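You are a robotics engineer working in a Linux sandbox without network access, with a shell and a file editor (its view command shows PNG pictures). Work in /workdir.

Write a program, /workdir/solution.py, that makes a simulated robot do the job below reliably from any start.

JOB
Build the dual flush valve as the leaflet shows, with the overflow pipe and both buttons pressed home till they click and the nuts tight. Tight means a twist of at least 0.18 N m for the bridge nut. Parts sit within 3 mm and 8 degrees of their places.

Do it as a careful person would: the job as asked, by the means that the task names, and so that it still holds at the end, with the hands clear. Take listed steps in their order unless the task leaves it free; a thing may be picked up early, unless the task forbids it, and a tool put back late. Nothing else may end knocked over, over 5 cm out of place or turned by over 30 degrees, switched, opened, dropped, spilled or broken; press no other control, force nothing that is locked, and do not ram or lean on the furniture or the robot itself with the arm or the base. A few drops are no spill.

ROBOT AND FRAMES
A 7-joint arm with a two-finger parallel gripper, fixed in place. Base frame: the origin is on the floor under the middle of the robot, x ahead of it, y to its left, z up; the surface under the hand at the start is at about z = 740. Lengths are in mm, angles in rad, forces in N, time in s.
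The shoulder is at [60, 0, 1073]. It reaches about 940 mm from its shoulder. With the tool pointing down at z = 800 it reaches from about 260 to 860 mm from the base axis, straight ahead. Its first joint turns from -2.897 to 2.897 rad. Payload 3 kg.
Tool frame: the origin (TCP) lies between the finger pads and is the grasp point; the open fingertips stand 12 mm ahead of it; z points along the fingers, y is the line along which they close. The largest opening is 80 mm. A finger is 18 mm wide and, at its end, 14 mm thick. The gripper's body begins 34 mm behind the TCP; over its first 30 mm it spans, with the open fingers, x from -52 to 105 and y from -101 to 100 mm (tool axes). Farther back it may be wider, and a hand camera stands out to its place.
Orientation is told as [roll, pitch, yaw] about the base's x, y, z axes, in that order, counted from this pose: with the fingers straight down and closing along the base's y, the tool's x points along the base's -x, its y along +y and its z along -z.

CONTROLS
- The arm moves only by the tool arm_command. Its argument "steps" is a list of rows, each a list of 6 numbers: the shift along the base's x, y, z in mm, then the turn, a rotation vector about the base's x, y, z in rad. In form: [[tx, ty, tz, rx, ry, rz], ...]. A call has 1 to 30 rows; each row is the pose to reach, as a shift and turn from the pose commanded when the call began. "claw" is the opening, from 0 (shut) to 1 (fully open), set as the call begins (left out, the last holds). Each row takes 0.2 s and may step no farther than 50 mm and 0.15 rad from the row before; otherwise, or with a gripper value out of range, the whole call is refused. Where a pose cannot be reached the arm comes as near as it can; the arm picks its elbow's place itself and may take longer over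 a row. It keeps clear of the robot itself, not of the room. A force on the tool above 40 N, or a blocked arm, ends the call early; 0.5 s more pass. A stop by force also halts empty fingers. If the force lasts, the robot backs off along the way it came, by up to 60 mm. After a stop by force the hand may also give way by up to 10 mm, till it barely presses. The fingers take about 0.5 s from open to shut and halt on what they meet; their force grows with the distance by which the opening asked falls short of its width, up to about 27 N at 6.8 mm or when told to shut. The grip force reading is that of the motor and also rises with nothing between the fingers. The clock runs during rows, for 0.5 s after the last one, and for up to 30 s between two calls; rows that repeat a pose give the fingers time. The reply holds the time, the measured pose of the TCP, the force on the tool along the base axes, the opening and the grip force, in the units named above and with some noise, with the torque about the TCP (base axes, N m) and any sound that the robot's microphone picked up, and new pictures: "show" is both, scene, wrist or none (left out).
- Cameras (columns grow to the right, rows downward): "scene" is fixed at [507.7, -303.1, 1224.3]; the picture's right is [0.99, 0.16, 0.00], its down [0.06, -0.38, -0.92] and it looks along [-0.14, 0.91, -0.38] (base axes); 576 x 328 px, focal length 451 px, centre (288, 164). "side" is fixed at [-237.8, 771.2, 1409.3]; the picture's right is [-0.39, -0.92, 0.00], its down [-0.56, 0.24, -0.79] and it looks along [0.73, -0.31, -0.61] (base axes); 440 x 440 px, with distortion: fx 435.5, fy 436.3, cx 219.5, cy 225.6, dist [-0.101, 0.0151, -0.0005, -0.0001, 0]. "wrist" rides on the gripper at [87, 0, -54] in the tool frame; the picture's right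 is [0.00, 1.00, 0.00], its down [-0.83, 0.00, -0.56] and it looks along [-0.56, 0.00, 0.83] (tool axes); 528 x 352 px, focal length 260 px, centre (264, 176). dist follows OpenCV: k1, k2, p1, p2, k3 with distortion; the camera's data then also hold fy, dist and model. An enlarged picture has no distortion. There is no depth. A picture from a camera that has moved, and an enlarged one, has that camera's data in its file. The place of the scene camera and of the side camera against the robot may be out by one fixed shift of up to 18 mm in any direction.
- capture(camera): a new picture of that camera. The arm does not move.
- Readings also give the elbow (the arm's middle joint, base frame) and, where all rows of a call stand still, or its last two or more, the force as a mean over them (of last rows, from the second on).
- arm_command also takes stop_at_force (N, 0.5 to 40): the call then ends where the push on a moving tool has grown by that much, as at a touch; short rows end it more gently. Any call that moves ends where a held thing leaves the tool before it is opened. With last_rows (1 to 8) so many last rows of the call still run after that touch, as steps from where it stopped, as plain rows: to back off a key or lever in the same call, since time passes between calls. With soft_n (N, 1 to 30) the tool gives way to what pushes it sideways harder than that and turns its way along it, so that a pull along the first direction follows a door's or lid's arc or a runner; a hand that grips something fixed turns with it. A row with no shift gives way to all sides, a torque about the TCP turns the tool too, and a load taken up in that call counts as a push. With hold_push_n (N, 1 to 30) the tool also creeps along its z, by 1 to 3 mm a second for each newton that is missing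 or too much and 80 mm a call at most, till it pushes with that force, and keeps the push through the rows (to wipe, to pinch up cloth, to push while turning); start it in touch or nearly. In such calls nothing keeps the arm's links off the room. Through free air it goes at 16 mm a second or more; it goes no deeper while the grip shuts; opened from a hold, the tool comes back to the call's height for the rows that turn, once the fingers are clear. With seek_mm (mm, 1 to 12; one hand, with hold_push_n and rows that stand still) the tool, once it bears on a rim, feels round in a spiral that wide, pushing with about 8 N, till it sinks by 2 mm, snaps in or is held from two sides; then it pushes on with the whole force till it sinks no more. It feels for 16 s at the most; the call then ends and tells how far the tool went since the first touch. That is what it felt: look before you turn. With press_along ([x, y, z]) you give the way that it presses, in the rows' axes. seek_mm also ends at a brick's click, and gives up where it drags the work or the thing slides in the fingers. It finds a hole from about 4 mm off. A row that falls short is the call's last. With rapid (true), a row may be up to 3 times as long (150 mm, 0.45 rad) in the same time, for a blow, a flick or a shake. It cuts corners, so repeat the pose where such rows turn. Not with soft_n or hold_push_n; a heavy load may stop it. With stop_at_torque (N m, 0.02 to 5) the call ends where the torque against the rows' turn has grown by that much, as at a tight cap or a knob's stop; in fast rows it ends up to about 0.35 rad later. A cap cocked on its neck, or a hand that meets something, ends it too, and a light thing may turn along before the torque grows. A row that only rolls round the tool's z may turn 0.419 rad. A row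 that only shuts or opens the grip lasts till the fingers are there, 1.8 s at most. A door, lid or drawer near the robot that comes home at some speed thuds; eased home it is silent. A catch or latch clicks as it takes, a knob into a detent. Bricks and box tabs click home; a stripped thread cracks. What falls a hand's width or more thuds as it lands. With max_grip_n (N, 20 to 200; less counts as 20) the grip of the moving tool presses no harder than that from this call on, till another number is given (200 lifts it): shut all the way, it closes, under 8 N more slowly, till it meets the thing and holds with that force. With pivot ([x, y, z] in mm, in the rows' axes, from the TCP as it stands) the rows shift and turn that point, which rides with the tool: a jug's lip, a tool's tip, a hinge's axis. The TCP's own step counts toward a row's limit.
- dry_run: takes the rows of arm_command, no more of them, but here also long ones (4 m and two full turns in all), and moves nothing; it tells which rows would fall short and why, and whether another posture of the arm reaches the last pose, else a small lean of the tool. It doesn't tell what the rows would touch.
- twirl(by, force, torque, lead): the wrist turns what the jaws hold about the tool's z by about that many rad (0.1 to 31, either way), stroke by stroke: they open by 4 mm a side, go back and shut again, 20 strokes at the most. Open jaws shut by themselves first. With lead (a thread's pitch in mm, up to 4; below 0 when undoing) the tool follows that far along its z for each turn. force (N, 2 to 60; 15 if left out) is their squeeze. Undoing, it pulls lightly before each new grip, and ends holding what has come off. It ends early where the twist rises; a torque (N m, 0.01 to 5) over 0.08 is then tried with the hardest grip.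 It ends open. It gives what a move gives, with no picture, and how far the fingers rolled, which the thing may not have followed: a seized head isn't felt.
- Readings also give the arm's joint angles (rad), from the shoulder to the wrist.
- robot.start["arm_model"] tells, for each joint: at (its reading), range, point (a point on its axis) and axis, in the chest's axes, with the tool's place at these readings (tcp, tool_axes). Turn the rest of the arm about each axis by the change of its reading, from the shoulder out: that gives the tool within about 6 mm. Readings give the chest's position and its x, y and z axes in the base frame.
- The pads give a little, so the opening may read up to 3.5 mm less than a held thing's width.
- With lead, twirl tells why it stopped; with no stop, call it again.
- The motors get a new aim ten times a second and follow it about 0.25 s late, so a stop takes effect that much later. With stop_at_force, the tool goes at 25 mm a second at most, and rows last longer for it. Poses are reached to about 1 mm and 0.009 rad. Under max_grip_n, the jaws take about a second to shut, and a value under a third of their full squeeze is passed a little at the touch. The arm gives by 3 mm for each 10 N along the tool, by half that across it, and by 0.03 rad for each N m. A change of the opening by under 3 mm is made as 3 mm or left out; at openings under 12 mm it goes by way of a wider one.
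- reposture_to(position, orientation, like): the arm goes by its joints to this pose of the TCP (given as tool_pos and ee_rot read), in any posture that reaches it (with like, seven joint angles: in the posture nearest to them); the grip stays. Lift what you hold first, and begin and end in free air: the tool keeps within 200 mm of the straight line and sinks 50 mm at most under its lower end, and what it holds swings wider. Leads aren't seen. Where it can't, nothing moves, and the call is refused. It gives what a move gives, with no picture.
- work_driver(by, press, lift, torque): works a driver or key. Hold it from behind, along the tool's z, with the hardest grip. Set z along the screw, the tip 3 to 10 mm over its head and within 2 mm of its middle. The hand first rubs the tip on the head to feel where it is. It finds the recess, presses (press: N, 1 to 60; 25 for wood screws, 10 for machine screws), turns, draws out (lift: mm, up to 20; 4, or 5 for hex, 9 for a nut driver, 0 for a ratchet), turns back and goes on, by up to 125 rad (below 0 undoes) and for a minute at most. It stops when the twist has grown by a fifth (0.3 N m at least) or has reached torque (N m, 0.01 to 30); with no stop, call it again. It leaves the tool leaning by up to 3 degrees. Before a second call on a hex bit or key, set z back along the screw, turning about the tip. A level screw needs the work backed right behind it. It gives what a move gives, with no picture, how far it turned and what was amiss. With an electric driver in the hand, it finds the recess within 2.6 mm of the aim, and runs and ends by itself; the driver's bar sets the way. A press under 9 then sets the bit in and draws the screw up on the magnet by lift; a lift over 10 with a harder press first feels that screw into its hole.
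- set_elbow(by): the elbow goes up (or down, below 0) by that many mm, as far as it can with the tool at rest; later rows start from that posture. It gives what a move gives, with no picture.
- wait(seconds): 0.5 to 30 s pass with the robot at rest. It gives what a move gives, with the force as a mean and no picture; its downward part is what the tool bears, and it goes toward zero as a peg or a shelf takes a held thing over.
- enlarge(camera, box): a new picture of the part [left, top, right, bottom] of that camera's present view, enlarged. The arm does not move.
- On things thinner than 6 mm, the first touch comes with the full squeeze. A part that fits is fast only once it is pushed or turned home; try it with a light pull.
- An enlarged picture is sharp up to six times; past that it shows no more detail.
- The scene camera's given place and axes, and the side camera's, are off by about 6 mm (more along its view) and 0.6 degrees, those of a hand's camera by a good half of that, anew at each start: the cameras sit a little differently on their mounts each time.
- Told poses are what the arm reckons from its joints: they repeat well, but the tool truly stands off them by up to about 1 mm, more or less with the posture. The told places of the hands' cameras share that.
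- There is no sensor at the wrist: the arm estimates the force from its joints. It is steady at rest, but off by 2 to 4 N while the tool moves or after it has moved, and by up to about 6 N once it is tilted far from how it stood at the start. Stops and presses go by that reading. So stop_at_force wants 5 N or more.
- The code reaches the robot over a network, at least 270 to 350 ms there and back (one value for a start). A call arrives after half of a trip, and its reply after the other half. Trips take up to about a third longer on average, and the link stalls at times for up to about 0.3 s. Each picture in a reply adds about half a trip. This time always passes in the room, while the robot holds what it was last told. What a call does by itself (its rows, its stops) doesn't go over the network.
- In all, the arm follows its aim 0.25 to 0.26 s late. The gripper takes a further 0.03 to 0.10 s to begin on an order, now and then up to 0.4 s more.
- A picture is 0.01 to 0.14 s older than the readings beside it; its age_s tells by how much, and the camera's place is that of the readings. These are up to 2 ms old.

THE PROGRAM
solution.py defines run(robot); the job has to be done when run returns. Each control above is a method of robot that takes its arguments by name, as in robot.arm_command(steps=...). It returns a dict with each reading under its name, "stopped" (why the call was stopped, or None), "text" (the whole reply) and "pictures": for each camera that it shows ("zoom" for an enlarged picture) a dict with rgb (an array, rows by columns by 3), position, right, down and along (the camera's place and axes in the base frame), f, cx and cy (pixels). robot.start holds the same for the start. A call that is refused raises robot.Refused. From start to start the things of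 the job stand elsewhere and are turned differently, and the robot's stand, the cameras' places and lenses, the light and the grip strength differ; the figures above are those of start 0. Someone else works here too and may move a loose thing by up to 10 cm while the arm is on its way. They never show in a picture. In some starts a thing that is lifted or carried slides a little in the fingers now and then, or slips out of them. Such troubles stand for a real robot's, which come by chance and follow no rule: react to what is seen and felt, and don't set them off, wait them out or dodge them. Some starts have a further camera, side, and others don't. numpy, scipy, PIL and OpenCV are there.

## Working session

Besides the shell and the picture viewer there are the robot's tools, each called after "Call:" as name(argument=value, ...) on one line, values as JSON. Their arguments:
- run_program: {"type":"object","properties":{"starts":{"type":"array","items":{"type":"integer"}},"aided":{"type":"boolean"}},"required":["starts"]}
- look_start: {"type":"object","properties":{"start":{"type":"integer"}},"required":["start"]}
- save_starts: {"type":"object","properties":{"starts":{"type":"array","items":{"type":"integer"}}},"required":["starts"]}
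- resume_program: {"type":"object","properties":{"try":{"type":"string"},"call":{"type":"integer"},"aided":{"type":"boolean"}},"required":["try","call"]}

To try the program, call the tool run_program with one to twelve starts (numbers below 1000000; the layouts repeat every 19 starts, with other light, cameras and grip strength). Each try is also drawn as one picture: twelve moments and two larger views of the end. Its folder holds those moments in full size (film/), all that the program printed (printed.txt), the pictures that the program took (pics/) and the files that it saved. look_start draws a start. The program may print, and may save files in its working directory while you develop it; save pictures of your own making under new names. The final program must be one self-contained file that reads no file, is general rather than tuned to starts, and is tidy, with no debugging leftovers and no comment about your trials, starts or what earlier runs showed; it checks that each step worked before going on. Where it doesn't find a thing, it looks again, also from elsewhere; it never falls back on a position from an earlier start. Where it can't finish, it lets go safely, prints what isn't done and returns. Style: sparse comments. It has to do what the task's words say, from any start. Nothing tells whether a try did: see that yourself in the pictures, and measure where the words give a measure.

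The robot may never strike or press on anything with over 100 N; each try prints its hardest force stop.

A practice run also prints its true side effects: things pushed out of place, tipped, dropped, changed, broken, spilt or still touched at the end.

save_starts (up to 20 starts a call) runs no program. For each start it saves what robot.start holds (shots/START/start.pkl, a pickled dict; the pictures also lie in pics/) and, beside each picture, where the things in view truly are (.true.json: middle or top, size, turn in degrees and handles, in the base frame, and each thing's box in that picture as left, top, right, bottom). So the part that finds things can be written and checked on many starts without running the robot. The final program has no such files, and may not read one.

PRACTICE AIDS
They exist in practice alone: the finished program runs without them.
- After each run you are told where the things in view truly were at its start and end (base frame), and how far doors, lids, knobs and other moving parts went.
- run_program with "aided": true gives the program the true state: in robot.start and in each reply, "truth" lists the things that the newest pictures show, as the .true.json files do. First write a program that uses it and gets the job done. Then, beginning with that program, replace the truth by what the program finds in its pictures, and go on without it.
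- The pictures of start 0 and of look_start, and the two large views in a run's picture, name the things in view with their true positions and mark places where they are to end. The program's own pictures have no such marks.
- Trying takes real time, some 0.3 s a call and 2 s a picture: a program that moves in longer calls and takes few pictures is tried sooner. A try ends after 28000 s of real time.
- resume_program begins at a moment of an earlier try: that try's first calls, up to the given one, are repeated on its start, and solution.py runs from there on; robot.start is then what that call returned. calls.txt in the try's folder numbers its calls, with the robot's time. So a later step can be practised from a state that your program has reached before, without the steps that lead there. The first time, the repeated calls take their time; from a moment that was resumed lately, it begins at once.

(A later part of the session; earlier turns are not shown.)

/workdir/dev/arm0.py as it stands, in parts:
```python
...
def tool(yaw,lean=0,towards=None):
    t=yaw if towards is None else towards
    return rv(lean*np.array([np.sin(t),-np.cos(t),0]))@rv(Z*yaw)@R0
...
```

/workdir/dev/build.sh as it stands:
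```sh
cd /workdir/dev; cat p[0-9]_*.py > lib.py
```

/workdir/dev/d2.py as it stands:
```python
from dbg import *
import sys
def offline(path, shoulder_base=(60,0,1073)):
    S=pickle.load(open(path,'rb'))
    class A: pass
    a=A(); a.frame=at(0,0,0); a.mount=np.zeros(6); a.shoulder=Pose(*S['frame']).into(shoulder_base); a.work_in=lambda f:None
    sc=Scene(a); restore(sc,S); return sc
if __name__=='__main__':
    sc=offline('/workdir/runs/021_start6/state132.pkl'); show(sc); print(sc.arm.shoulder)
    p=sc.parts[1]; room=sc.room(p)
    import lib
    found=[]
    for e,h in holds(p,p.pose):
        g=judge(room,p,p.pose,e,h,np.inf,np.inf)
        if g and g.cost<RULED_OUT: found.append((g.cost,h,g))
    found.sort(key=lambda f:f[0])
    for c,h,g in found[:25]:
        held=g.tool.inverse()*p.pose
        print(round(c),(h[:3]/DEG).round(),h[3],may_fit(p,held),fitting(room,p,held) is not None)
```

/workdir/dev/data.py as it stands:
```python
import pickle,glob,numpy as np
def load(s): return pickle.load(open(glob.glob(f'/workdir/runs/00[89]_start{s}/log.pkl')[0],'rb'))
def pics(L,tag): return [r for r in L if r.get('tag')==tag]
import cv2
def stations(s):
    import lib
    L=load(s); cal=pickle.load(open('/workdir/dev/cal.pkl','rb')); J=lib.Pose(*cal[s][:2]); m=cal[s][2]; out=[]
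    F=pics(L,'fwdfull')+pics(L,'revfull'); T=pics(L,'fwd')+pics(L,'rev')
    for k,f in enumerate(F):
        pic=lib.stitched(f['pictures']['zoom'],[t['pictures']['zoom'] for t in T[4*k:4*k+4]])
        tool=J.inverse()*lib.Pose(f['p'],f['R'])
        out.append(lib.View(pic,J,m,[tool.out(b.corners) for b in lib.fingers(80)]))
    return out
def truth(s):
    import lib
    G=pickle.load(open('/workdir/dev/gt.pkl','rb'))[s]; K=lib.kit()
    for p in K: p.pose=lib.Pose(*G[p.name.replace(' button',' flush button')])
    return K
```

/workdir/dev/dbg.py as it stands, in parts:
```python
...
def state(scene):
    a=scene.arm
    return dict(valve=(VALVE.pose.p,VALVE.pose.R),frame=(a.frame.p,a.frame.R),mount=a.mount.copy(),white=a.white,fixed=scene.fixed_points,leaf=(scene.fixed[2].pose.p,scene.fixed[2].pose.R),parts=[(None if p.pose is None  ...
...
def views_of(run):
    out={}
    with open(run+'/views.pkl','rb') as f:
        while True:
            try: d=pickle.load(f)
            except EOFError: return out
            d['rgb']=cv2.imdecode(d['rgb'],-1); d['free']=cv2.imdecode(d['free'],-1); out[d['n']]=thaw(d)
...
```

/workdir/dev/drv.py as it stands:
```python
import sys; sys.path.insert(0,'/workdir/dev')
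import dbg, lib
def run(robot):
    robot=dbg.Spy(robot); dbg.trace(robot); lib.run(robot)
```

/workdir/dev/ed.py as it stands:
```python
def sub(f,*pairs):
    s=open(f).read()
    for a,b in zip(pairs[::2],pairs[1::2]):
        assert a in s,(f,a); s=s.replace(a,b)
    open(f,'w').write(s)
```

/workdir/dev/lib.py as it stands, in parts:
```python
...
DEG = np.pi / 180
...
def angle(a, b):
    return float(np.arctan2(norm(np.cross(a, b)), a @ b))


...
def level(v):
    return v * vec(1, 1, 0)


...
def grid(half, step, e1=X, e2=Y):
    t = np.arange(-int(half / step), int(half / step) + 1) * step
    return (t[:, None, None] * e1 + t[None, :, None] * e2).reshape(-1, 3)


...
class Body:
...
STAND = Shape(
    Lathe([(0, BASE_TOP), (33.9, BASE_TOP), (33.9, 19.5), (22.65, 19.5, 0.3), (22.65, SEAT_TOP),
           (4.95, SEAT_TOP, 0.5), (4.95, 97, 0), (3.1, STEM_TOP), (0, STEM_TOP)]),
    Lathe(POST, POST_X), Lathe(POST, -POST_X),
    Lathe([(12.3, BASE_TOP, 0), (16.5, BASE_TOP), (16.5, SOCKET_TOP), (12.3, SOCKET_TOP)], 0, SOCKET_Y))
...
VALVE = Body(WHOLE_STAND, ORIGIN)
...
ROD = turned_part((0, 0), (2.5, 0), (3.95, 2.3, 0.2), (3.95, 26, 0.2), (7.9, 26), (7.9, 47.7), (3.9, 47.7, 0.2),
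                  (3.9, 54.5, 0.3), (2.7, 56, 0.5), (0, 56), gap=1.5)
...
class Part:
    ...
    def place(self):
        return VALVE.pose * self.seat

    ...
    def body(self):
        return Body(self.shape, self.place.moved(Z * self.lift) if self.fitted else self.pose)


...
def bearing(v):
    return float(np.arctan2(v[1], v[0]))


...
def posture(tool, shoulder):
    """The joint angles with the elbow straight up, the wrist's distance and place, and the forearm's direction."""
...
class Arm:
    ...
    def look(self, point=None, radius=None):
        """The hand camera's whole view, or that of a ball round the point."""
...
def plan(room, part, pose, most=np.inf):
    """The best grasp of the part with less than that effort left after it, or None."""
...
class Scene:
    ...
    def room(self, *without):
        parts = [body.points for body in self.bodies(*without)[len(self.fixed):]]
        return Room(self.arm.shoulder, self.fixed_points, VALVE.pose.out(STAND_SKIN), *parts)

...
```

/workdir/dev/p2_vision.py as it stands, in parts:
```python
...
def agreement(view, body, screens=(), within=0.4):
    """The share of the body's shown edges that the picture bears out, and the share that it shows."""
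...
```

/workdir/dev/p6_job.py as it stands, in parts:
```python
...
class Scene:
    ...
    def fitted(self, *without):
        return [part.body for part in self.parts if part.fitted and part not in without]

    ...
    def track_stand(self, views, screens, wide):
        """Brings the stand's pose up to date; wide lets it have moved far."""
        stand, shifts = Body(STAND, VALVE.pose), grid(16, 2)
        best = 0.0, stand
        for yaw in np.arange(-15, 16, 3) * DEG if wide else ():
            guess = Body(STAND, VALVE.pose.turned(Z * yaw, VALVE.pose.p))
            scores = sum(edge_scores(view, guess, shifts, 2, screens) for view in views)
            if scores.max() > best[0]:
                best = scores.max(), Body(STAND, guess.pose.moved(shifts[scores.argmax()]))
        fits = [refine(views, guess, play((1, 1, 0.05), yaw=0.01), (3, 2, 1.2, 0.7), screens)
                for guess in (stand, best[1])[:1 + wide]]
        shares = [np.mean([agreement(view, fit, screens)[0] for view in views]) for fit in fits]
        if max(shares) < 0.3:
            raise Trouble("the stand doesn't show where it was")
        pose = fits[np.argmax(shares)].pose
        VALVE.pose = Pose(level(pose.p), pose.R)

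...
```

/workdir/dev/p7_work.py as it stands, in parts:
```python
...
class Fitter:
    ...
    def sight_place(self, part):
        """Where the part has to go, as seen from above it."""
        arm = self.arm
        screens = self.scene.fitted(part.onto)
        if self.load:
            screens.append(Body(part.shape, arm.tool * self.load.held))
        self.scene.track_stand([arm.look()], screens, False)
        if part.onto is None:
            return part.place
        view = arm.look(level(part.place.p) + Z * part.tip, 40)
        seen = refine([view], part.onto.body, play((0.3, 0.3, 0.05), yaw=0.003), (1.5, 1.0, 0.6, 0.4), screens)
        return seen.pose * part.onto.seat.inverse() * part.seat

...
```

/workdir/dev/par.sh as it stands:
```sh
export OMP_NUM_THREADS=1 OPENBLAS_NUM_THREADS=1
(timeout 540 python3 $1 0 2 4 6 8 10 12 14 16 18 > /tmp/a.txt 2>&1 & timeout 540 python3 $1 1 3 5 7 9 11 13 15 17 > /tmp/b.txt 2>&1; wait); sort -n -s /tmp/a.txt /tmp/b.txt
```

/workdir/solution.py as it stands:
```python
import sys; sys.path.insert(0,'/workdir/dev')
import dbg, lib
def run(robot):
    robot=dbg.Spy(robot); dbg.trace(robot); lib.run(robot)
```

```bash
cd /workdir/dev; cat > /tmp/e.py <<'E'
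import sys; sys.path.insert(0,'/workdir/dev')
from ed import sub
sub('p6_job.py','''        stand, shifts = Body(STAND, VALVE.pose), grid(16, 2)
        best = 0.0, stand
''','''        stand, shifts = Body(STAND, VALVE.pose), grid(16, 2)
        views = [view for view in views if agreement(view, stand, screens)[1] > 0.12]
        if not views:
            return
        best = 0.0, stand
''')
sub('p7_work.py','''        screens = self.scene.fitted(part.onto)
        if self.load:
            screens.append(Body(part.shape, arm.tool * self.load.held))
        self.scene.track_stand([arm.look()], screens, False)
        if part.onto is None:
            return part.place
        view = arm.look(level(part.place.p) + Z * part.tip, 40)
''','''        carried = [Body(part.shape, arm.tool * self.load.held)] if self.load else []
        self.scene.track_stand([arm.look()], self.scene.fitted() + carried, False)
        if part.onto is None:
            return part.place
        view = arm.look(level(part.place.p) + Z * part.tip, 40)
        screens = self.scene.fitted(part.onto) + carried
''')
E
python3 /tmp/e.py; sh build.sh; cat > /tmp/a.py <<'E'
import sys; sys.path.insert(0,'/workdir/dev')
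from d2 import *
import glob,re
for run in ('026_start61','026_start75','026_start64','026_start73'):
    run='/workdir/runs/'+run; V=views_of(run)
    sts=sorted((int(re.findall(r'state(\d+)',s)[0]),s) for s in glob.glob(run+'/state*.pkl'))
    for n,v in V.items():
        prev=[s for k,s in sts if k<n]
        if not prev or v.rgb.shape[1]>600 or v.f>270: continue
        if np.hypot(*v.tool[0][:2])>75: continue
        sc=offline(prev[-1]); nxt=[p for p in sc.parts if not p.done][0]
        if abs(v.width-nxt.girth)>14: continue
        st=Body(STAND,VALVE.pose); a=agreement(v,st,sc.fitted()); p0=VALVE.pose.p
        try: sc.track_stand([v],sc.fitted(),False); e=''
        except Trouble: e='TROUBLE'
        b=agreement(v,Body(STAND,VALVE.pose),sc.fitted())
        if nxt.shape is ROD or a[1]<.25: print(run[-2:],n,nxt.name,'lean%.0f'%(angle(v.tool[1][:,2],-Z)/DEG),np.round(a,2),np.round(b,2),VALVE.pose.p-p0,e)
E
python3 /tmp/a.py
```

```text
61 523 left bridge nut lean1 [0.65 0.16] [0.66 0.16] [-0.05 -0.01  0.  ] 
61 546 left bridge nut lean0 [0.76 0.13] [0.76 0.13] [-0.05 -0.14  0.  ] 
61 633 green push rod lean5 [0.76 0.45] [0.84 0.45] [0.31 0.26 0.  ] 
61 699 blue push rod lean51 [0.64 0.03] [0.64 0.03] [0. 0. 0.] 
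61 770 blue push rod lean50 [0.35 0.03] [0.35 0.03] [0. 0. 0.] 
61 842 blue push rod lean50 [0.43 0.03] [0.43 0.03] [0. 0. 0.] 
61 913 blue push rod lean50 [0.53 0.03] [0.53 0.03] [0. 0. 0.] 
61 986 blue push rod lean49 [0.36 0.03] [0.36 0.03] [0. 0. 0.] 
61 1058 blue push rod lean50 [0.71 0.03] [0.71 0.03] [0. 0. 0.] 
61 1127 blue push rod lean50 [0.7  0.03] [0.7  0.03] [0. 0. 0.] 
61 1199 blue push rod lean51 [0.64 0.03] [0.64 0.03] [0. 0. 0.] 
75 498 left bridge nut lean1 [0.55 0.17] [0.52 0.17] [ 0.1  -0.05 -0.  ] 
75 519 left bridge nut lean0 [0.48 0.12] [0.48 0.12] [0. 0. 0.] 
75 613 green push rod lean20 [0.49 0.05] [0.49 0.05] [0. 0. 0.] 
75 683 green push rod lean21 [0.4  0.04] [0.4  0.04] [0. 0. 0.] 
75 754 green push rod lean20 [0.27 0.05] [0.27 0.05] [0. 0. 0.] 
75 826 green push rod lean21 [0.45 0.05] [0.45 0.05] [0. 0. 0.] 
75 899 green push rod lean21 [0.32 0.04] [0.32 0.04] [0. 0. 0.] 
75 970 green push rod lean20 [0.25 0.05] [0.25 0.05] [0. 0. 0.] 
75 1041 green push rod lean16 [0.61 0.18] [0.67 0.18] [-0.68  0.43  0.  ] 
75 1090 blue push rod lean0 [0.76 0.39] [0.77 0.39] [-0.16  0.12  0.  ] 
75 1136 small button lean15 [0.54 0.25] [0.66 0.25] [-0.52  0.44  0.  ] 
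64 515 left bridge nut lean0 [0.65 0.14] [0.65 0.14] [0.01 0.01 0.  ] 
64 608 green push rod lean5 [0.81 0.34] [0.8  0.34] [0.07 0.05 0.  ] 
64 655 blue push rod lean1 [0.75 0.38] [0.78 0.38] [0.07 0.23 0.  ] 
73 497 left bridge nut lean1 [0.48 0.15] [0.67 0.15] [ 0.16 -0.7  -0.  ] 
73 518 left bridge nut lean0 [0.73 0.14] [0.72 0.14] [-0.02 -0.11  0.  ] 
73 610 green push rod lean10 [0.62 0.35] [0.79 0.35] [ 0.02 -0.85  0.  ] 
73 654 blue push rod lean1 [0.77 0.38] [0.8  0.37] [-0.17 -0.13  0.  ] 
```

```bash
cd /workdir/dev; sed -i 's/screens)\[1\] > 0.12\]/screens)[1] > 0.08]/' p6_job.py; sh build.sh; sh par.sh g0.py
```

```text
 0 30s ltub:[l10 p10 g12 c42] rnut:[l9 p9 g6 c49] brod:[l20 p90 g5 c157 ax]>(207,-155 l0 t90)[l38 p52 g8 c46]
 1 35s ltub:[l24 p116 g4 c227]>(243,-37 l26 t90)[l37 p53 g9 c103]>(220,-70 l48 t5)[l0 p0 g12 c19] vbri:[l5 p5 g12 c40] brod:[l5 p5 g12 c22] sbut:[l11 p80 g6 c124]>(-160,-150 l48 t32)[l0 p0 g12 c20]
 2 29s ltub:[l10 p10 g12 c43] lnut:[l3 p94 g12 c172]>(-224,-144 l4 t90)[l22 p68 g12 c109]>(-220,-150 l45 t23)[l0 p0 g12 c20] sbut:[l0 p0 g3 c45] lbut:[l12 p40 g6 c126]>(180,-130 l25 t15)[l0 p0 g12 c21]
 3  5s sflo:[l5 p5 g9 c35] lnut:[l10 p10 g10 c41]
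 4 24s grod:[l5 p5 g10 c26] brod:[l12 p85 g4 c130]>(-196,-124 l5 t90)[l40 p50 g7 c45]
 5 39s sflo:[l13 p10 g12 c44] rnut:[l5 p5 g8 c31] grod:[l8 p98 g10 c107]>(166,-134 l8 t90)[l40 p50 g12 c44] sbut:[l10 p10 g8 c44]
 6 18s ltub:[l13 p13 g12 c50] lbut:[l7 p7 g6 c47]
 7  6s grod:[l5 p5 g12 c23] lbut:[l15 p15 g11 c55]
 8  5s rnut:[l10 p10 g10 c39]
 9 19s ltub:[l24 p24 g12 c82]>(40,-130 l24 t0)[l0 p0 g12 c19] sflo:[l26 p0 g9 c51] rnut:[l1 p45 g12 c74]>(-220,-150 l45 t0)[l0 p0 g12 c19] grod:[l5 p5 g7 c26]
10  4s
11 19s vbri:[l27 p27 g8 c93]>(-140,-150 l27 t0)[l0 p0 g12 c21] rnut:[l25 p68 g6 c179]>(-220,-150 l48 t20)[l0 p0 g12 c19]
12 35s brin:[l24 p0 g4 c63] lnut:[l3 p45 g12 c77]>(-160,-130 l45 t0)[l0 p0 g8 c19] brod:[l15 p15 g9 c27]
13  9s brin:[l22 p0 g12 c46]
14  5s
15  9s lnut:[l10 p10 g6 c50] rnut:[l0 p50 g12 c84]>(-200,-130 l45 t5)[l0 p0 g12 c20]
16  6s rnut:[l5 p15 g11 c41] grod:[l10 p10 g8 c26]
17  5s lnut:[l15 p5 g12 c38]
18  7s grod:[l15 p15 g6 c33] sbut:[l18 p15 g12 c54]
```

```bash
cd /workdir; cp dev/drv.py solution.py; (nohup sh -c 'while true; do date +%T; free -m | sed -n 2p; ps -eo rss,pcpu,comm --sort=-rss | head -4 | tail -3 | tr "\n" ";"; echo; sleep 120; done' > /tmp/mem.txt 2>&1 &)
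```

```text
(no output)
```

Call:
run_program(starts=[77,78,80,85,87])

```text
start 77: the program ran to its end; ended at 1700 s after 943 calls; force stops 0; side effects: none; picture: runs/027_start77/film.png
truly, at the start (base frame, mm): flush seal middle [190.0, 699.0, 761.0], turned -45.0 degrees; lift tube middle [201.0, 848.0, 756.0], turned 130.0 degrees; ballast ring middle [104.0, 650.0, 754.0], turned -76.0 degrees; large float middle [120.0, 479.0, 762.0], turned 74.0 degrees; small float middle [-9.0, 568.0, 757.0], turned -157.0 degrees; valve bridge middle [281.0, 322.0, 755.0], turned 126.0 degrees; green push rod middle [478.0, 363.0, 777.0], turned 139.0 degrees; blue push rod middle [209.0, 764.0, 768.0], turned -52.0 degrees; overflow pipe middle [48.0, 748.0, 801.0], turned -45.0 degrees; bridge nut middle [275.0, 452.0, 756.0], turned 158.0 degrees; small flush button middle [436.0, 551.0, 751.0], turned -35.0 degrees; bridge nut middle [61.0, 519.0, 756.0], turned -120.0 degrees; large flush button middle [514.0, 412.0, 756.0], turned -132.0 degrees; flush valve board middle [228.0, 540.0, 758.0], turned -45.0 degrees; flush valve stand middle [276.0, 587.0, 831.0], turned -45.0 degrees
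truly, at the end (base frame, mm): flush seal middle [267.0, 579.0, 781.0], turned -39.0 degrees; lift tube middle [267.0, 579.0, 824.0], turned -47.0 degrees; ballast ring middle [267.0, 579.0, 794.0], turned -94.0 degrees; large float middle [267.0, 579.0, 813.0], turned 55.0 degrees; small float middle [267.0, 578.0, 836.0], turned 84.0 degrees; valve bridge middle [267.0, 579.0, 890.0], turned 135.0 degrees; green push rod middle [256.0, 591.0, 898.0], turned -113.0 degrees; blue push rod middle [279.0, 568.0, 898.0], turned -40.0 degrees; overflow pipe middle [304.0, 616.0, 818.0], turned -109.0 degrees; bridge nut middle [228.0, 618.0, 903.0], turned -158.0 degrees; small flush button middle [256.0, 591.0, 925.0], turned -43.0 degrees; bridge nut middle [307.0, 539.0, 903.0], turned -101.0 degrees; large flush button middle [279.0, 568.0, 925.0], turned -95.0 degrees; flush valve stand middle [276.0, 587.0, 831.0], turned -45.0 degrees; flush valve board middle [229.0, 540.0, 758.0], turned -45.0 degrees; flush valve leaflet middle [489.0, 744.0, 873.0], turned -34.0 degrees
Setback: the lift tube isn't in the fingers as it was.
The valve is built.

start 78: the program ran to its end; ended at 1690 s after 903 calls; force stops 0; side effects: none; picture: runs/027_start78/film.png
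truly, at the start (base frame, mm): flush seal middle [437.0, 663.0, 761.0], turned -45.0 degrees; lift tube middle [395.0, 751.0, 789.0], turned -110.0 degrees; ballast ring middle [570.0, 378.0, 754.0], turned 96.0 degrees; large float middle [234.0, 614.0, 762.0], turned 106.0 degrees; small float middle [359.0, 621.0, 759.0], turned -45.0 degrees; valve bridge middle [460.0, 342.0, 755.0], turned -51.0 degrees; green push rod middle [636.0, 332.0, 777.0], turned -17.0 degrees; blue push rod middle [474.0, 449.0, 777.0], turned 153.0 degrees; overflow pipe middle [296.0, 713.0, 801.0], turned -45.0 degrees; bridge nut middle [369.0, 513.0, 756.0], turned -5.0 degrees; small flush button middle [631.0, 484.0, 756.0], turned 145.0 degrees; bridge nut middle [509.0, 251.0, 754.0], turned -50.0 degrees; large flush button middle [658.0, 528.0, 754.0], turned -28.0 degrees; flush valve board middle [476.0, 504.0, 758.0], turned -45.0 degrees; flush valve stand middle [523.0, 552.0, 831.0], turned -45.0 degrees
truly, at the end (base frame, mm): flush seal middle [516.0, 542.0, 781.0], turned -142.0 degrees; lift tube middle [515.0, 543.0, 824.0], turned -69.0 degrees; ballast ring middle [515.0, 543.0, 794.0], turned 96.0 degrees; large float middle [516.0, 544.0, 813.0], turned 117.0 degrees; small float middle [516.0, 543.0, 836.0], turned -45.0 degrees; valve bridge middle [516.0, 543.0, 890.0], turned -45.0 degrees; green push rod middle [504.0, 556.0, 898.0], turned 19.0 degrees; blue push rod middle [528.0, 532.0, 898.0], turned 172.0 degrees; overflow pipe middle [552.0, 579.0, 818.0], turned -88.0 degrees; bridge nut middle [476.0, 583.0, 903.0], turned 42.0 degrees; small flush button middle [504.0, 556.0, 925.0], turned 97.0 degrees; bridge nut middle [555.0,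 503.0, 903.0], turned -52.0 degrees; large flush button middle [528.0, 532.0, 925.0], turned 152.0 degrees; flush valve stand middle [524.0, 551.0, 831.0], turned -45.0 degrees; flush valve board middle [476.0, 504.0, 758.0], turned -45.0 degrees; flush valve leaflet middle [674.0, 742.0, 873.0], turned -51.0 degrees
The valve is built.

start 80: the program ran to its end; ended at 1643 s after 904 calls; force stops 0; side effects: none; picture: runs/027_start80/film.png
truly, at the start (base frame, mm): flush seal middle [437.0, 593.0, 761.0], turned -45.0 degrees; lift tube middle [299.0, 414.0, 789.0], turned 130.0 degrees; ballast ring middle [389.0, 669.0, 754.0], turned 160.0 degrees; large float middle [250.0, 540.0, 762.0], turned -45.0 degrees; small float middle [405.0, 422.0, 759.0], turned 33.0 degrees; valve bridge middle [530.0, 252.0, 755.0], turned 127.0 degrees; green push rod middle [596.0, 373.0, 777.0], turned -3.0 degrees; blue push rod middle [680.0, 467.0, 749.0], turned 131.0 degrees; overflow pipe middle [296.0, 642.0, 801.0], turned -45.0 degrees; bridge nut middle [577.0, 146.0, 756.0], turned -129.0 degrees; small flush button middle [641.0, 220.0, 756.0], turned 14.0 degrees; bridge nut middle [470.0, 399.0, 756.0], turned -137.0 degrees; large flush button middle [686.0, 245.0, 756.0], turned 28.0 degrees; flush valve board middle [476.0, 433.0, 758.0], turned -45.0 degrees; flush valve stand middle [523.0, 481.0, 831.0], turned -45.0 degrees
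truly, at the end (base frame, mm): flush seal middle [516.0, 472.0, 781.0], turned -33.0 degrees; lift tube middle [515.0, 472.0, 824.0], turned 144.0 degrees; ballast ring middle [515.0, 472.0, 794.0], turned -154.0 degrees; large float middle [514.0, 472.0, 813.0], turned -34.0 degrees; small float middle [515.0, 472.0, 836.0], turned 56.0 degrees; valve bridge middle [516.0, 473.0, 890.0], turned 135.0 degrees; green push rod middle [504.0, 485.0, 898.0], turned -31.0 degrees; blue push rod middle [528.0, 461.0, 898.0], turned 161.0 degrees; overflow pipe middle [552.0, 509.0, 818.0], turned -87.0 degrees; bridge nut middle [555.0, 432.0, 903.0], turned -37.0 degrees; small flush button middle [504.0, 485.0, 925.0], turned 123.0 degrees; bridge nut middle [475.0, 511.0, 903.0], turned -77.0 degrees; large flush button middle [528.0, 461.0, 925.0], turned 154.0 degrees; flush valve stand middle [524.0, 480.0, 831.0], turned -45.0 degrees; flush valve board middle [476.0, 434.0, 758.0], turned -45.0 degrees; flush valve leaflet middle [630.0, 676.0, 873.0], turned -43.0 degrees
Setback: the arm stopped on its way: stopped in row 4: the held thing left the tool; the commanded pose is now the measured one.
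Setback: the large float isn't where it was.
The valve is built.

start 85: the program ran to its end; ended at 2151 s after 1122 calls; force stops 0; side effects: none; picture: runs/027_start85/film.png
truly, at the start (base frame, mm): flush seal middle [437.0, 663.0, 761.0], turned -45.0 degrees; lift tube middle [409.0, 764.0, 789.0], turned -7.0 degrees; ballast ring middle [366.0, 561.0, 754.0], turned 70.0 degrees; large float middle [287.0, 639.0, 762.0], turned -144.0 degrees; small float middle [161.0, 615.0, 758.0], turned -64.0 degrees; valve bridge middle [543.0, 303.0, 755.0], turned -45.0 degrees; green push rod middle [643.0, 497.0, 777.0], turned -11.0 degrees; blue push rod middle [387.0, 477.0, 777.0], turned 139.0 degrees; overflow pipe middle [296.0, 713.0, 801.0], turned -45.0 degrees; bridge nut middle [505.0, 267.0, 752.0], turned -56.0 degrees; small flush button middle [337.0, 496.0, 756.0], turned 124.0 degrees; bridge nut middle [646.0, 305.0, 756.0], turned 70.0 degrees; large flush button middle [581.0, 356.0, 756.0], turned -112.0 degrees
truly, at the end (base frame, mm): flush seal middle [514.0, 543.0, 781.0], turned -33.0 degrees; lift tube middle [514.0, 544.0, 824.0], turned 152.0 degrees; ballast ring middle [515.0, 544.0, 794.0], turned 87.0 degrees; large float middle [514.0, 544.0, 813.0], turned -146.0 degrees; small float middle [514.0, 544.0, 836.0], turned 6.0 degrees; valve bridge middle [515.0, 544.0, 890.0], turned -46.0 degrees; green push rod middle [503.0, 557.0, 898.0], turned -36.0 degrees; blue push rod middle [527.0, 532.0, 898.0], turned 145.0 degrees; overflow pipe middle [551.0, 580.0, 818.0], turned 163.0 degrees; bridge nut middle [554.0, 503.0, 903.0], turned -2.0 degrees; small flush button middle [503.0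, 557.0, 925.0], turned 126.0 degrees; bridge nut middle [475.0, 583.0, 903.0], turned 91.0 degrees; large flush button middle [527.0, 532.0, 925.0], turned -94.0 degrees; flush valve stand middle [523.0, 552.0, 831.0], turned -46.0 degrees; flush valve board middle [476.0, 504.0, 758.0], turned -45.0 degrees; flush valve leaflet middle [745.0, 668.0, 873.0], turned -35.0 degrees
Setback: the arm stopped on its way: stopped in row 12: the held thing left the tool; the commanded pose is now the measured one.
The valve is built.

start 87: the program ran to its end; ended at 1849 s after 1190 calls; force stops 0; side effects: none; picture: runs/027_start87/film.png
truly, at the start (base frame, mm): flush seal middle [402.0, 699.0, 761.0], turned -45.0 degrees; lift tube middle [269.0, 664.0, 789.0], turned -44.0 degrees; ballast ring middle [341.0, 614.0, 754.0], turned -50.0 degrees; large float middle [343.0, 514.0, 762.0], turned -175.0 degrees; small float middle [168.0, 605.0, 757.0], turned 14.0 degrees; valve bridge middle [467.0, 377.0, 755.0], turned 133.0 degrees; green push rod middle [612.0, 315.0, 777.0], turned -141.0 degrees; blue push rod middle [512.0, 412.0, 777.0], turned 11.0 degrees; overflow pipe middle [260.0, 748.0, 801.0], turned -45.0 degrees; bridge nut middle [464.0, 725.0, 752.0], turned -75.0 degrees; small flush button middle [623.0, 377.0, 756.0], turned -15.0 degrees; bridge nut middle [633.0, 542.0, 756.0], turned 48.0 degrees; large flush button middle [711.0, 442.0, 756.0], turned -45.0 degrees; flush valve board middle [441.0, 540.0, 758.0], turned -45.0 degrees; flush valve stand middle [488.0, 587.0, 831.0], turned -45.0 degrees
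truly, at the end (base frame, mm): flush seal middle [480.0, 578.0, 781.0], turned -40.0 degrees; lift tube middle [479.0, 579.0, 824.0], turned -53.0 degrees; ballast ring middle [479.0, 579.0, 794.0], turned -75.0 degrees; large float middle [479.0, 578.0, 813.0], turned -163.0 degrees; small float middle [480.0, 579.0, 836.0], turned -113.0 degrees; valve bridge middle [480.0, 578.0, 890.0], turned -45.0 degrees; green push rod middle [612.0, 315.0, 777.0], turned -141.0 degrees; blue push rod middle [512.0, 412.0, 777.0], turned 11.0 degrees; overflow pipe middle [516.0, 615.0, 818.0], turned 55.0 degrees; bridge nut middle [465.0, 725.0, 752.0], turned -78.0 degrees; small flush button middle [623.0, 377.0, 756.0], turned -15.0 degrees; bridge nut middle [440.0, 618.0, 903.0], turned 78.0 degrees; large flush button middle [711.0, 442.0, 756.0], turned -45.0 degrees; flush valve stand middle [488.0, 587.0, 831.0], turned -45.0 degrees; flush valve board middle [441.0, 540.0, 758.0], turned -45.0 degrees; flush valve leaflet middle [629.0, 786.0, 873.0], turned -43.0 degrees
Setback: the overflow pipe isn't in the fingers as it was.
Setback: the arm stopped on its way: stopped in row 8: the held thing left the tool; the commanded pose is now the measured one.
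Setback: the overflow pipe isn't on the stand.
Setback: the valve bridge isn't in the fingers as it was.
Setback: the valve bridge isn't in the fingers as it was.
Setback: the fingers can't get at the right bridge nut.
Setback: the fingers can't get at the right bridge nut.
Setback: the fingers can't get at the right bridge nut.
Setback: the fingers can't get at the right bridge nut.
Setback: the fingers can't get at the right bridge nut.
Setback: the fingers can't get at the right bridge nut.
Setback: the fingers can't get at the right bridge nut.
Stopped: the fingers can't get at the right bridge nut.
Not in place: right bridge nut, green push rod, blue push rod, small button, large button.
```

```bash
cd /workdir/runs; tail -12 /tmp/mem.txt; awk '/^Mem/{if($3>m)m=$3}END{print m}' /tmp/mem.txt; grep -v "  stand \|  guide\|  twirl" 027_start87/log.txt | cut -c1-220 | sed -n 1,150p
```

```text
01:06:17
Mem:            3984         522        3498          13         175        3462
259576 8.2 python3.13;17884  0.6 python3.13;16164  0.1 python3.13;
01:08:17
Mem:            3984         529        3488          13         181        3455
259576 8.0 python3.13;17884  0.6 python3.13;16180  0.1 python3.13;
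01:10:17
Mem:            3984         535        3480          13         185        3449
259576 7.8 python3.13;17884  0.6 python3.13;16188  0.1 python3.13;
01:12:17
Mem:            3984         535        3479          13         188        3449
259576 7.5 python3.13;17884  0.6 python3.13;16192  0.1 python3.13;
1349
jig [479.58 578.35 749.05] [ 1.74 -0.11 -3.36  0.   -0.   -0.  ]
== survey  #14 t21 real17
    id small float pan 0.66 [-239. -201.    8.] 22
    id small float [61, 64] 0.75 [-239. -201.    8.] 22
    id green push rod pan 0.75 [280. -93.  28.] 0
    id large float pan 0.70 [ -51. -142.   13.] 0
    id blue push rod pan 0.70 [141. -95.  28.] 0
    id ballast ring pan 0.55 [-123.  -73.    6.] 0
    id ballast ring [67, 70] 0.74 [-123.  -73.    6.] 0
    id left bridge nut pan 0.69 [134.  83.   8.] 0
    id left bridge nut [74, 78] 0.70 [134.  83.   7.] 0
    id right bridge nut pan 0.64 [-114.   92.    3.] 48
    id right bridge nut [81, 85] 0.67 [-114.   92.    4.] 47
    id valve bridge pan 0.79 [ 134. -151.    6.] 0
    id overflow pipe pan 0.67 [-275.  -35.   53.] 0
    id lift tube pan 0.77 [-209.  -88.   40.] 0
    id large button pan 0.56 [260.  67.   7.] 0
    id large button [88, 90] 0.82 [260.  67.   7.] 0
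    id small button pan 0.56 [244. -41.   7.] 0
    id small button [93, 96] 0.80 [244. -41.   7.] 0
  missing [] tilted [('small float', 22), ('right bridge nut', 47)]
== bring flush seal #96 t146 real149
  again flush seal (array([-140. ,   30.1,   12.4]), 0)
  take lean0 pitch0 cost31 w66 True
  held 0.67 [ 0.18 -0.3  -0.1 ] [-0.02 -0.    0.  ]
  held 0.62 [0.02 0.13 0.73] [ 0. -0.  0.]
  push 30 True [0.26 0.17 0.23] [-1.56 -3.39  7.  ]
  push 36 True [-0.11  0.86 -0.42] [-1.7  -2.26  7.1 ]
== secure flush seal #139 t201 real236
== bring lift tube #147 t208 real245
  again lift tube (array([-209. ,  -88. ,   39.8]), 0)
  take lean0 pitch0 cost19 w36 True
  held 0.65 [-0.24 -0.93 -0.85] [0.   0.01 0.  ]
  held 0.82 [0.51 0.3  1.1 ] [-0.01 -0.   -0.  ]
  push 7 True [-0.08 -0.2   0.58] [-0.64 -1.34  0.8 ]
  push 33 False [-0.5   0.81  2.27] [-0.21 -7.71 33.9 ]
== secure lift tube #202 t276 real364
== bring ballast ring #211 t284 real372
  again ballast ring (array([-123.1,  -72.9,    5.5]), 0)
  take lean0 pitch0 cost25 w52 True
  held 0.68 [ 0.02 -0.62  0.08] [-0. -0.  0.]
  held 0.73 [-0.02  0.15  1.91] [ 0. -0. -0.]
  push 7 True [-0.07  0.21  0.4 ] [-0.28 -1.84 -1.8 ]
  push 7 True [-0.19 -0.43  0.21] [-0.99 -1.41 -2.3 ]
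== secure ballast ring #253 t336 real427
== bring large float #261 t347 real437
  again large float (array([ -51. , -141.9,   13.1]), 0)
  take lean0 pitch0 cost20 w64 True
  held 0.57 [ 0.3  -0.5  -0.06] [-0.01 -0.    0.  ]
  held 0.64 [ 0.09  0.31 -0.04] [-0.  0.  0.]
  push 7 True [0.16 0.03 0.26] [ 0.78 -0.78 -2.2 ]
  push 7 True [ 0.33 -0.33 -0.45] [-3.46 -2.19 -0.5 ]
== secure large float #306 t403 real496
== bring small float #315 t412 real504
    id small float [318, 320] 0.76 [-239. -202.    8.] 22
  again small float (array([-239. , -201.8,    8.4]), 22)
  take lean22 pitch0 cost42 w56 True
  held 0.52 [0.13 0.3  0.05] [-0.01 -0.    0.  ]
  held 0.61 [ 0.02 -0.37  1.17] [-0. -0.  0.]
  push 7 True [-0.14 -0.    0.44] [-1.27 -0.85 -0.5 ]
  push 7 True [-0.03  0.49  0.41] [-0.21 -1.77 -1.  ]
== secure small float #353 t470 real579
== bring overflow pipe #361 t480 real588
    id overflow pipe [364, 366] 0.58 [-275.  -35.   52.] 0
  again overflow pipe (array([-275.3,  -34.7,   52.4]), 0)
  take lean0 pitch0 cost21 w38 True
  held 0.53 [ 2.1  -0.14 -0.59] [-0.02  0.    0.  ]
Setback: the overflow pipe isn't in the fingers as it was.
== survey  #378 t509 real617
  missing [] tilted [('right bridge nut', 47)]
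== bring overflow pipe #422 t545 real658
    id overflow pipe [425, 427] 0.50 [-275.  -35.   52.] 0
  again overflow pipe (array([-274.8,  -34.7,   52.2]), 0)
  take lean0 pitch0 cost21 w38 True
  held 0.57 [-0.69 -0.54 -0.36] [0.01 0.   0.  ]
  #438 arm_command [] F [-2.8, -0.9, -1.4] w 0.0 ['stopped in row 8: the held thing left the tool; the commanded pose is now the measured one']
Setback: the arm stopped on its way: stopped in row 8: the held thing left the tool; the commanded pose is now the measured one.
== secure overflow pipe #441 t582 real697
Setback: the overflow pipe isn't on the stand.
== survey  #461 t618 real730
    id overflow pipe pan 0.66 [-56.  43.  67.] 0
  missing [] tilted [('right bridge nut', 47)]
== bring overflow pipe #506 t656 real772
  again overflow pipe (array([-56. ,  43.6,  66.8]), 0)
  take lean5 pitch5 cost33 w38 True
  held 0.61 [-0.68 -0.06 -0.46] [ 0.01 -0.    0.  ]
  held 0.49 [-0.34  0.46  0.18] [ 0.   -0.01  0.  ]
  push 7 True [-0.51  0.18 -0.59] [-0.42  0.28  0.2 ]
  #538 arm_command [] F [-2.1, -0.3, 19.0] w 23.6 ['heard: snap']
  push 27 True [-0.13  0.53  3.83] [-1.27 -1.7  19.  ]
== secure overflow pipe #542 t715 real869
== bring valve bridge #552 t728 real881
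  again valve bridge (array([ 134. , -150.9,    5.9]), 0)
  take lean20 pitch20 cost92 w46 False
  held 0.03 [ 0.33  0.17 -0.76] [-0. -0. -0.]
Setback: the valve bridge isn't in the fingers as it was.
== survey  #573 t769 real927
  again valve bridge None
    id valve bridge pan 0.79 [ 137. -150.    6.] 0
  missing [] tilted [('right bridge nut', 47)]
== bring valve bridge #624 t826 real981
  again valve bridge (array([ 137.2, -149.7,    6.2]), 0)
  take lean0 pitch0 cost33 w46 True
  held 0.03 [-0.04  0.01  0.53] [0. 0. 0.]
Setback: the valve bridge isn't in the fingers as it was.
== survey  #646 t865 real1028
  again valve bridge None
    id valve bridge pan 0.82 [ 136. -151.    6.] 0
    id valve bridge [697, 699] 0.77 [ 136. -151.    6.] 0
  missing [] tilted [('right bridge nut', 47)]
== bring valve bridge #699 t931 real1084
  again valve bridge (array([ 136.2, -151. ,    5.8]), 0)
  take lean0 pitch0 cost32 w46 True
  held 0.90 [ 0.02 -0.01 -0.2 ] [-0. -0.  0.]
  held 0.65 [-0.05 -0.2   0.93] [ 0.  0. -0.]
  push 7 True [ 0.09 -0.27  0.38] [-2.55 -2.69 -1.5 ]
  push 7 False [-0.15  0.04  0.61] [-0.99 -4.1   6.1 ]
== secure valve bridge #738 t981 real1169
== bring left bridge nut #747 t990 real1178
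  again left bridge nut (array([134. ,  83.1,   7.4]), 0)
  take lean0 pitch0 cost35 w39 True
  held 0.91 [ 0.26 -0.69  0.25] [-0.01  0.    0.  ]
  held 0.74 [0.16 0.14 0.2 ] [-0.01  0.    0.  ]
  push 7 True [-0.35  0.14 -0.34] [-1.2  -1.63  0.  ]
== secure left bridge nut #777 t1038 real1240
== tighten left bridge nut #786 t1047 real1248
== secure left bridge nut #799 t1238 real1655
== bring right bridge nut #806 t1245 real1662
    id right bridge nut [809, 813] 0.65 [-114.   94.    3.] 42
  again right bridge nut (array([-114.1,   93.6,    2.6]), 42)
== make_room right bridge nut #813 t1255 real1673
Setback: the fingers can't get at the right bridge nut.
== survey  #815 t1283 real1705
  missing [] tilted [('right bridge nut', 42)]
== bring right bridge nut #860 t1323 real1738
    id right bridge nut [863, 867] 0.68 [-114.   94.    3.] 42
  again right bridge nut (array([-114.1,   93.6,    2.5]), 42)
== make_room right bridge nut #867 t1341 real1753
Setback: the fingers can't get at the right bridge nut.
== survey  #869 t1364 real1778
  missing [] tilted [('right bridge nut', 42)]
== bring right bridge nut #911 t1398 real1809
    id right bridge nut [914, 917] 0.66 [-114.   93.    3.] 42
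  again right bridge nut (array([-113.9,   93. ,    3.2]), 42)
== make_room right bridge nut #917 t1416 real1823
Setback: the fingers can't get at the right bridge nut.
== survey  #919 t1439 real1852
  missing [] tilted [('right bridge nut', 42)]
== bring right bridge nut #964 t1476 real1886
    id right bridge nut [968, 972] 0.71 [-114.   93.    3.] 42
```

View /workdir/runs/027_start87/film.png

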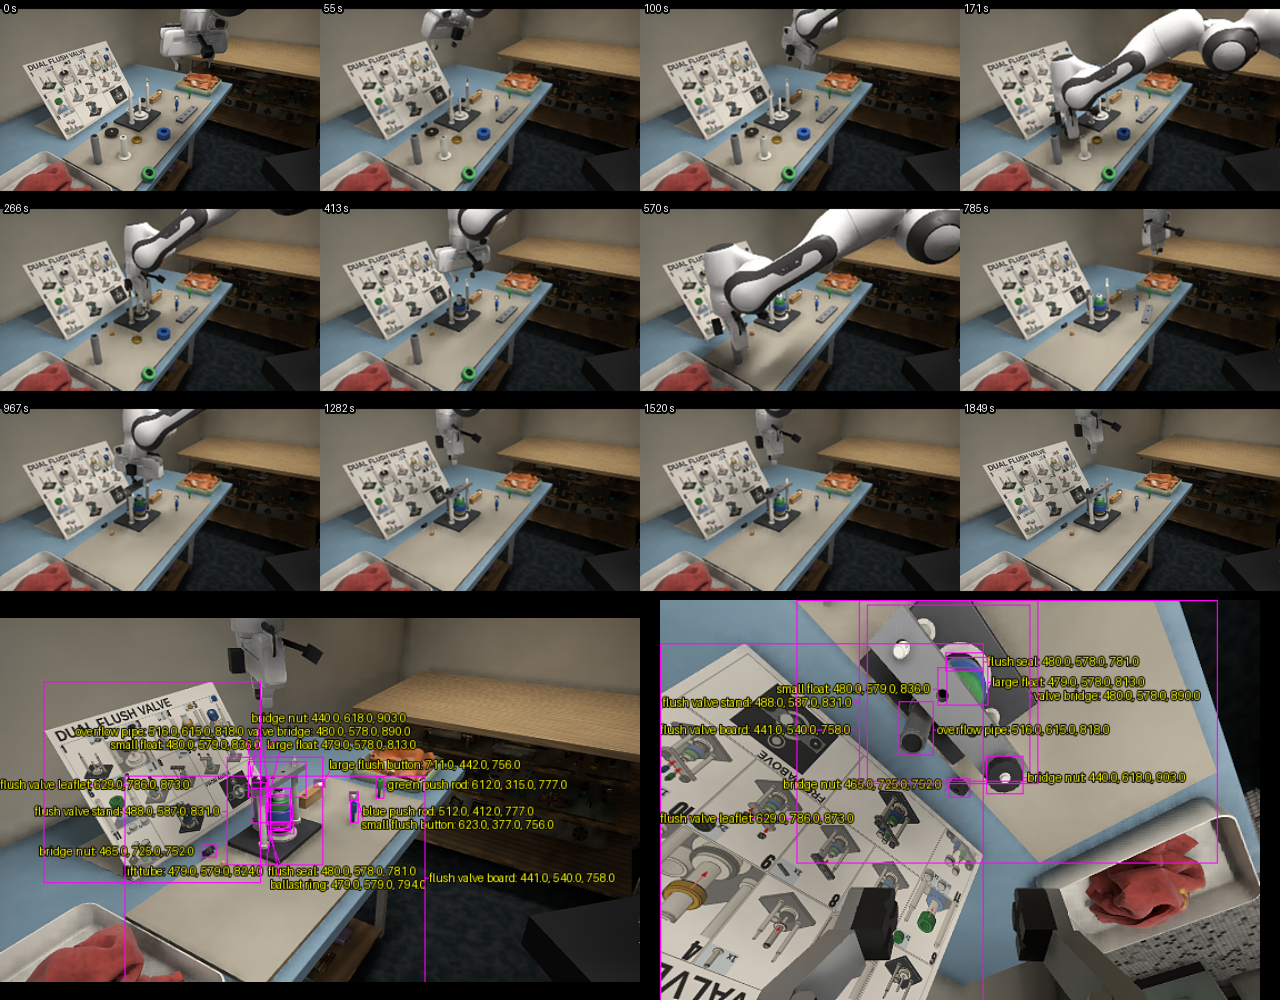

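```bash
cd /workdir/dev; cat > /tmp/a.py <<'E'
import sys; sys.path.insert(0,'/workdir/dev')
from d2 import *
V=views_of('/workdir/runs/027_start87')
ims=[]
for lo,hi in ((368,378),(560,573),(632,646)):
    ks=[n for n in V if lo<=n<=hi]; print([(n,V[n].width,V[n].tool[0].round(1)) for n in ks])
    for n in ks[-2:]: ims.append(cv2.resize(V[n].rgb[...,::-1],(420,280)))
cv2.imwrite('/workdir/v1.png',np.vstack([np.hstack(ims[0::2]),np.hstack(ims[1::2])]))
E
python3 /tmp/a.py; sed -n '368,378p;562,573p' ../runs/027_start87/calls.txt | tr '\n' ';'; grep -n -B6 -A3 "Setback" ../runs/027_start77/log.txt | cut -c1-200
```

```text
[(370, 38.3, array([-275.3,  -34.7,  137.9])), (375, 19.0, array([-274.8,  -34.6,  118.1]))]
[(561, 45.6, array([ 117.4, -155.9,   63.1])), (566, 31.4, array([ 133.2, -151.6,   46.4]))]
[(634, 46.3, array([ 133.8, -152.3,   64.5])), (639, 31.4, array([ 134. , -151.8,   44.2]))]
368 495.4 s arm_command;369 496.8 s arm_command;370 497.1 s enlarge;371 498.5 s arm_command;372 500.9 s arm_command;373 502.3 s arm_command;374 503.7 s arm_command;375 504.0 s enlarge;376 506.1 s wait;377 507.5 s arm_command;378 508.7 s arm_command;562 751.8 s arm_command;563 754.2 s arm_command;564 755.6 s arm_command;565 757.2 s arm_command;566 757.5 s enlarge;567 759.6 s wait;568 760.7 s arm_command;569 761.7 s arm_command;570 764.7 s arm_command;571 766.5 s wait;572 767.7 s arm_command;573 768.9 s arm_command;45-  guide 0.68 [-0.11  0.43 34.12] tilt 1
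46-== bring lift tube #210 t327 real328
47-    id lift tube [213, 216] 0.68 [-238.  143.    7.] 97
48-  again lift tube (array([-238.1,  143.2,    6.7]), 97)
49-  take lean23 pitch116 cost226 w35 False
50-  held 0.03 [-0.14 -0.19 -0.4 ] [ 0. -0.  0.]
51:Setback: the lift tube isn't in the fingers as it was.
52-== survey  #232 t366 real361
53-  stand [0.72 0.66 0.54 0.42 0.67 0.44] [0.04 0.14] -0.000
54-  missing [] tilted [('lift tube', 97), ('small float', 21), ('small button', 85)]
```

View /workdir/v1.png

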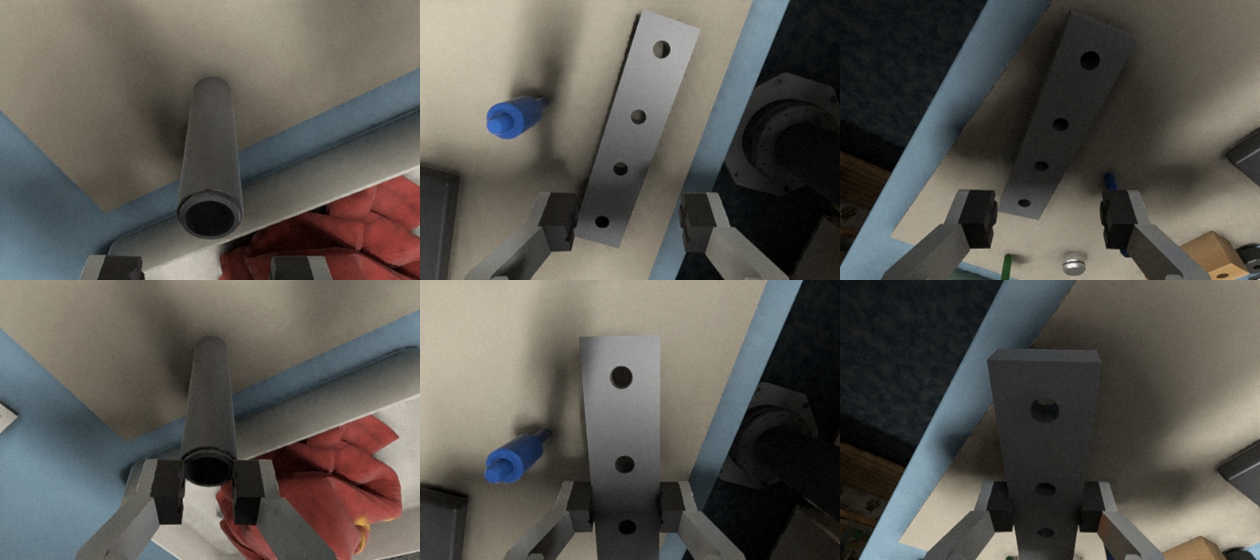

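```bash
cd /workdir/dev; cat > /tmp/a.py <<'E'
import sys; sys.path.insert(0,'/workdir/dev')
from d2 import *
import glob
run='/workdir/runs/027_start87/'
V=views_of(run)
for n in (96,552,573,624,646,699):
    sc=offline(run+'state%d.pkl'%n); p=sc.parts[6]; print(n,p.pose and (p.body.centre,bearing(p.pose.R[:,0])/DEG, p.pose.R[2]))
for n in (561,566,634,639)+tuple(k for k in V if 700<k<716): print(n,V[n].tool[0],bearing(V[n].tool[1][:,0])/DEG, V[n].width)
sc=offline(run+'state624.pkl'); p=sc.parts[6]
g=plan(sc.room(p),p,p.pose); print(g.tool.p,bearing(g.tool.R[:,0])/DEG,g.cost,posture(g.tool,sc.arm.shoulder)[0])
print(agreement(V[634],p.body))
E
python3 /tmp/a.py
```

```text
96 (array([ 134.06, -150.94,    6.26]), 177.87405185351489, array([0., 0., 1.]))
552 (array([ 134.06, -150.94,    6.26]), 177.87405185351489, array([0., 0., 1.]))
573 (array([ 133.86, -150.67,    5.94]), 177.94020933326854, array([0., 0., 1.]))
624 (array([ 137.27, -149.68,    6.18]), 17.65150905699122, array([0., 0., 1.]))
646 (array([ 137.01, -149.8 ,    6.15]), 17.714919938998857, array([0., 0., 1.]))
699 (array([ 136.29, -150.86,    5.82]), 36.803355467722476, array([0., 0., 1.]))
561 [ 117.43 -155.87   63.05] 16.032014875554104 45.6
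566 [ 133.19 -151.56   46.35] 15.974719096041012 31.4
634 [ 133.76 -152.26   64.45] -142.6772943756839 46.3
639 [ 134.04 -151.84   44.15] -143.0783648322755 31.4
702 [ 162.19 -191.72  150.45] -57.42117446021742 40.3
704 [ 106.89 -188.61  150.65] -127.72309592276943 40.3
708 [ 136.31 -150.28   63.85] -143.30754795032783 46.3
713 [ 136.16 -151.41   44.05] -143.19295639130166 31.1
[ 133.51 -151.96   13.91] -142.84927275421362 32.917309353311204 [1.53 0.58 0.   2.17 0.   0.4  0.88]
(0.6815983272584664, 0.9814814814814815)
```

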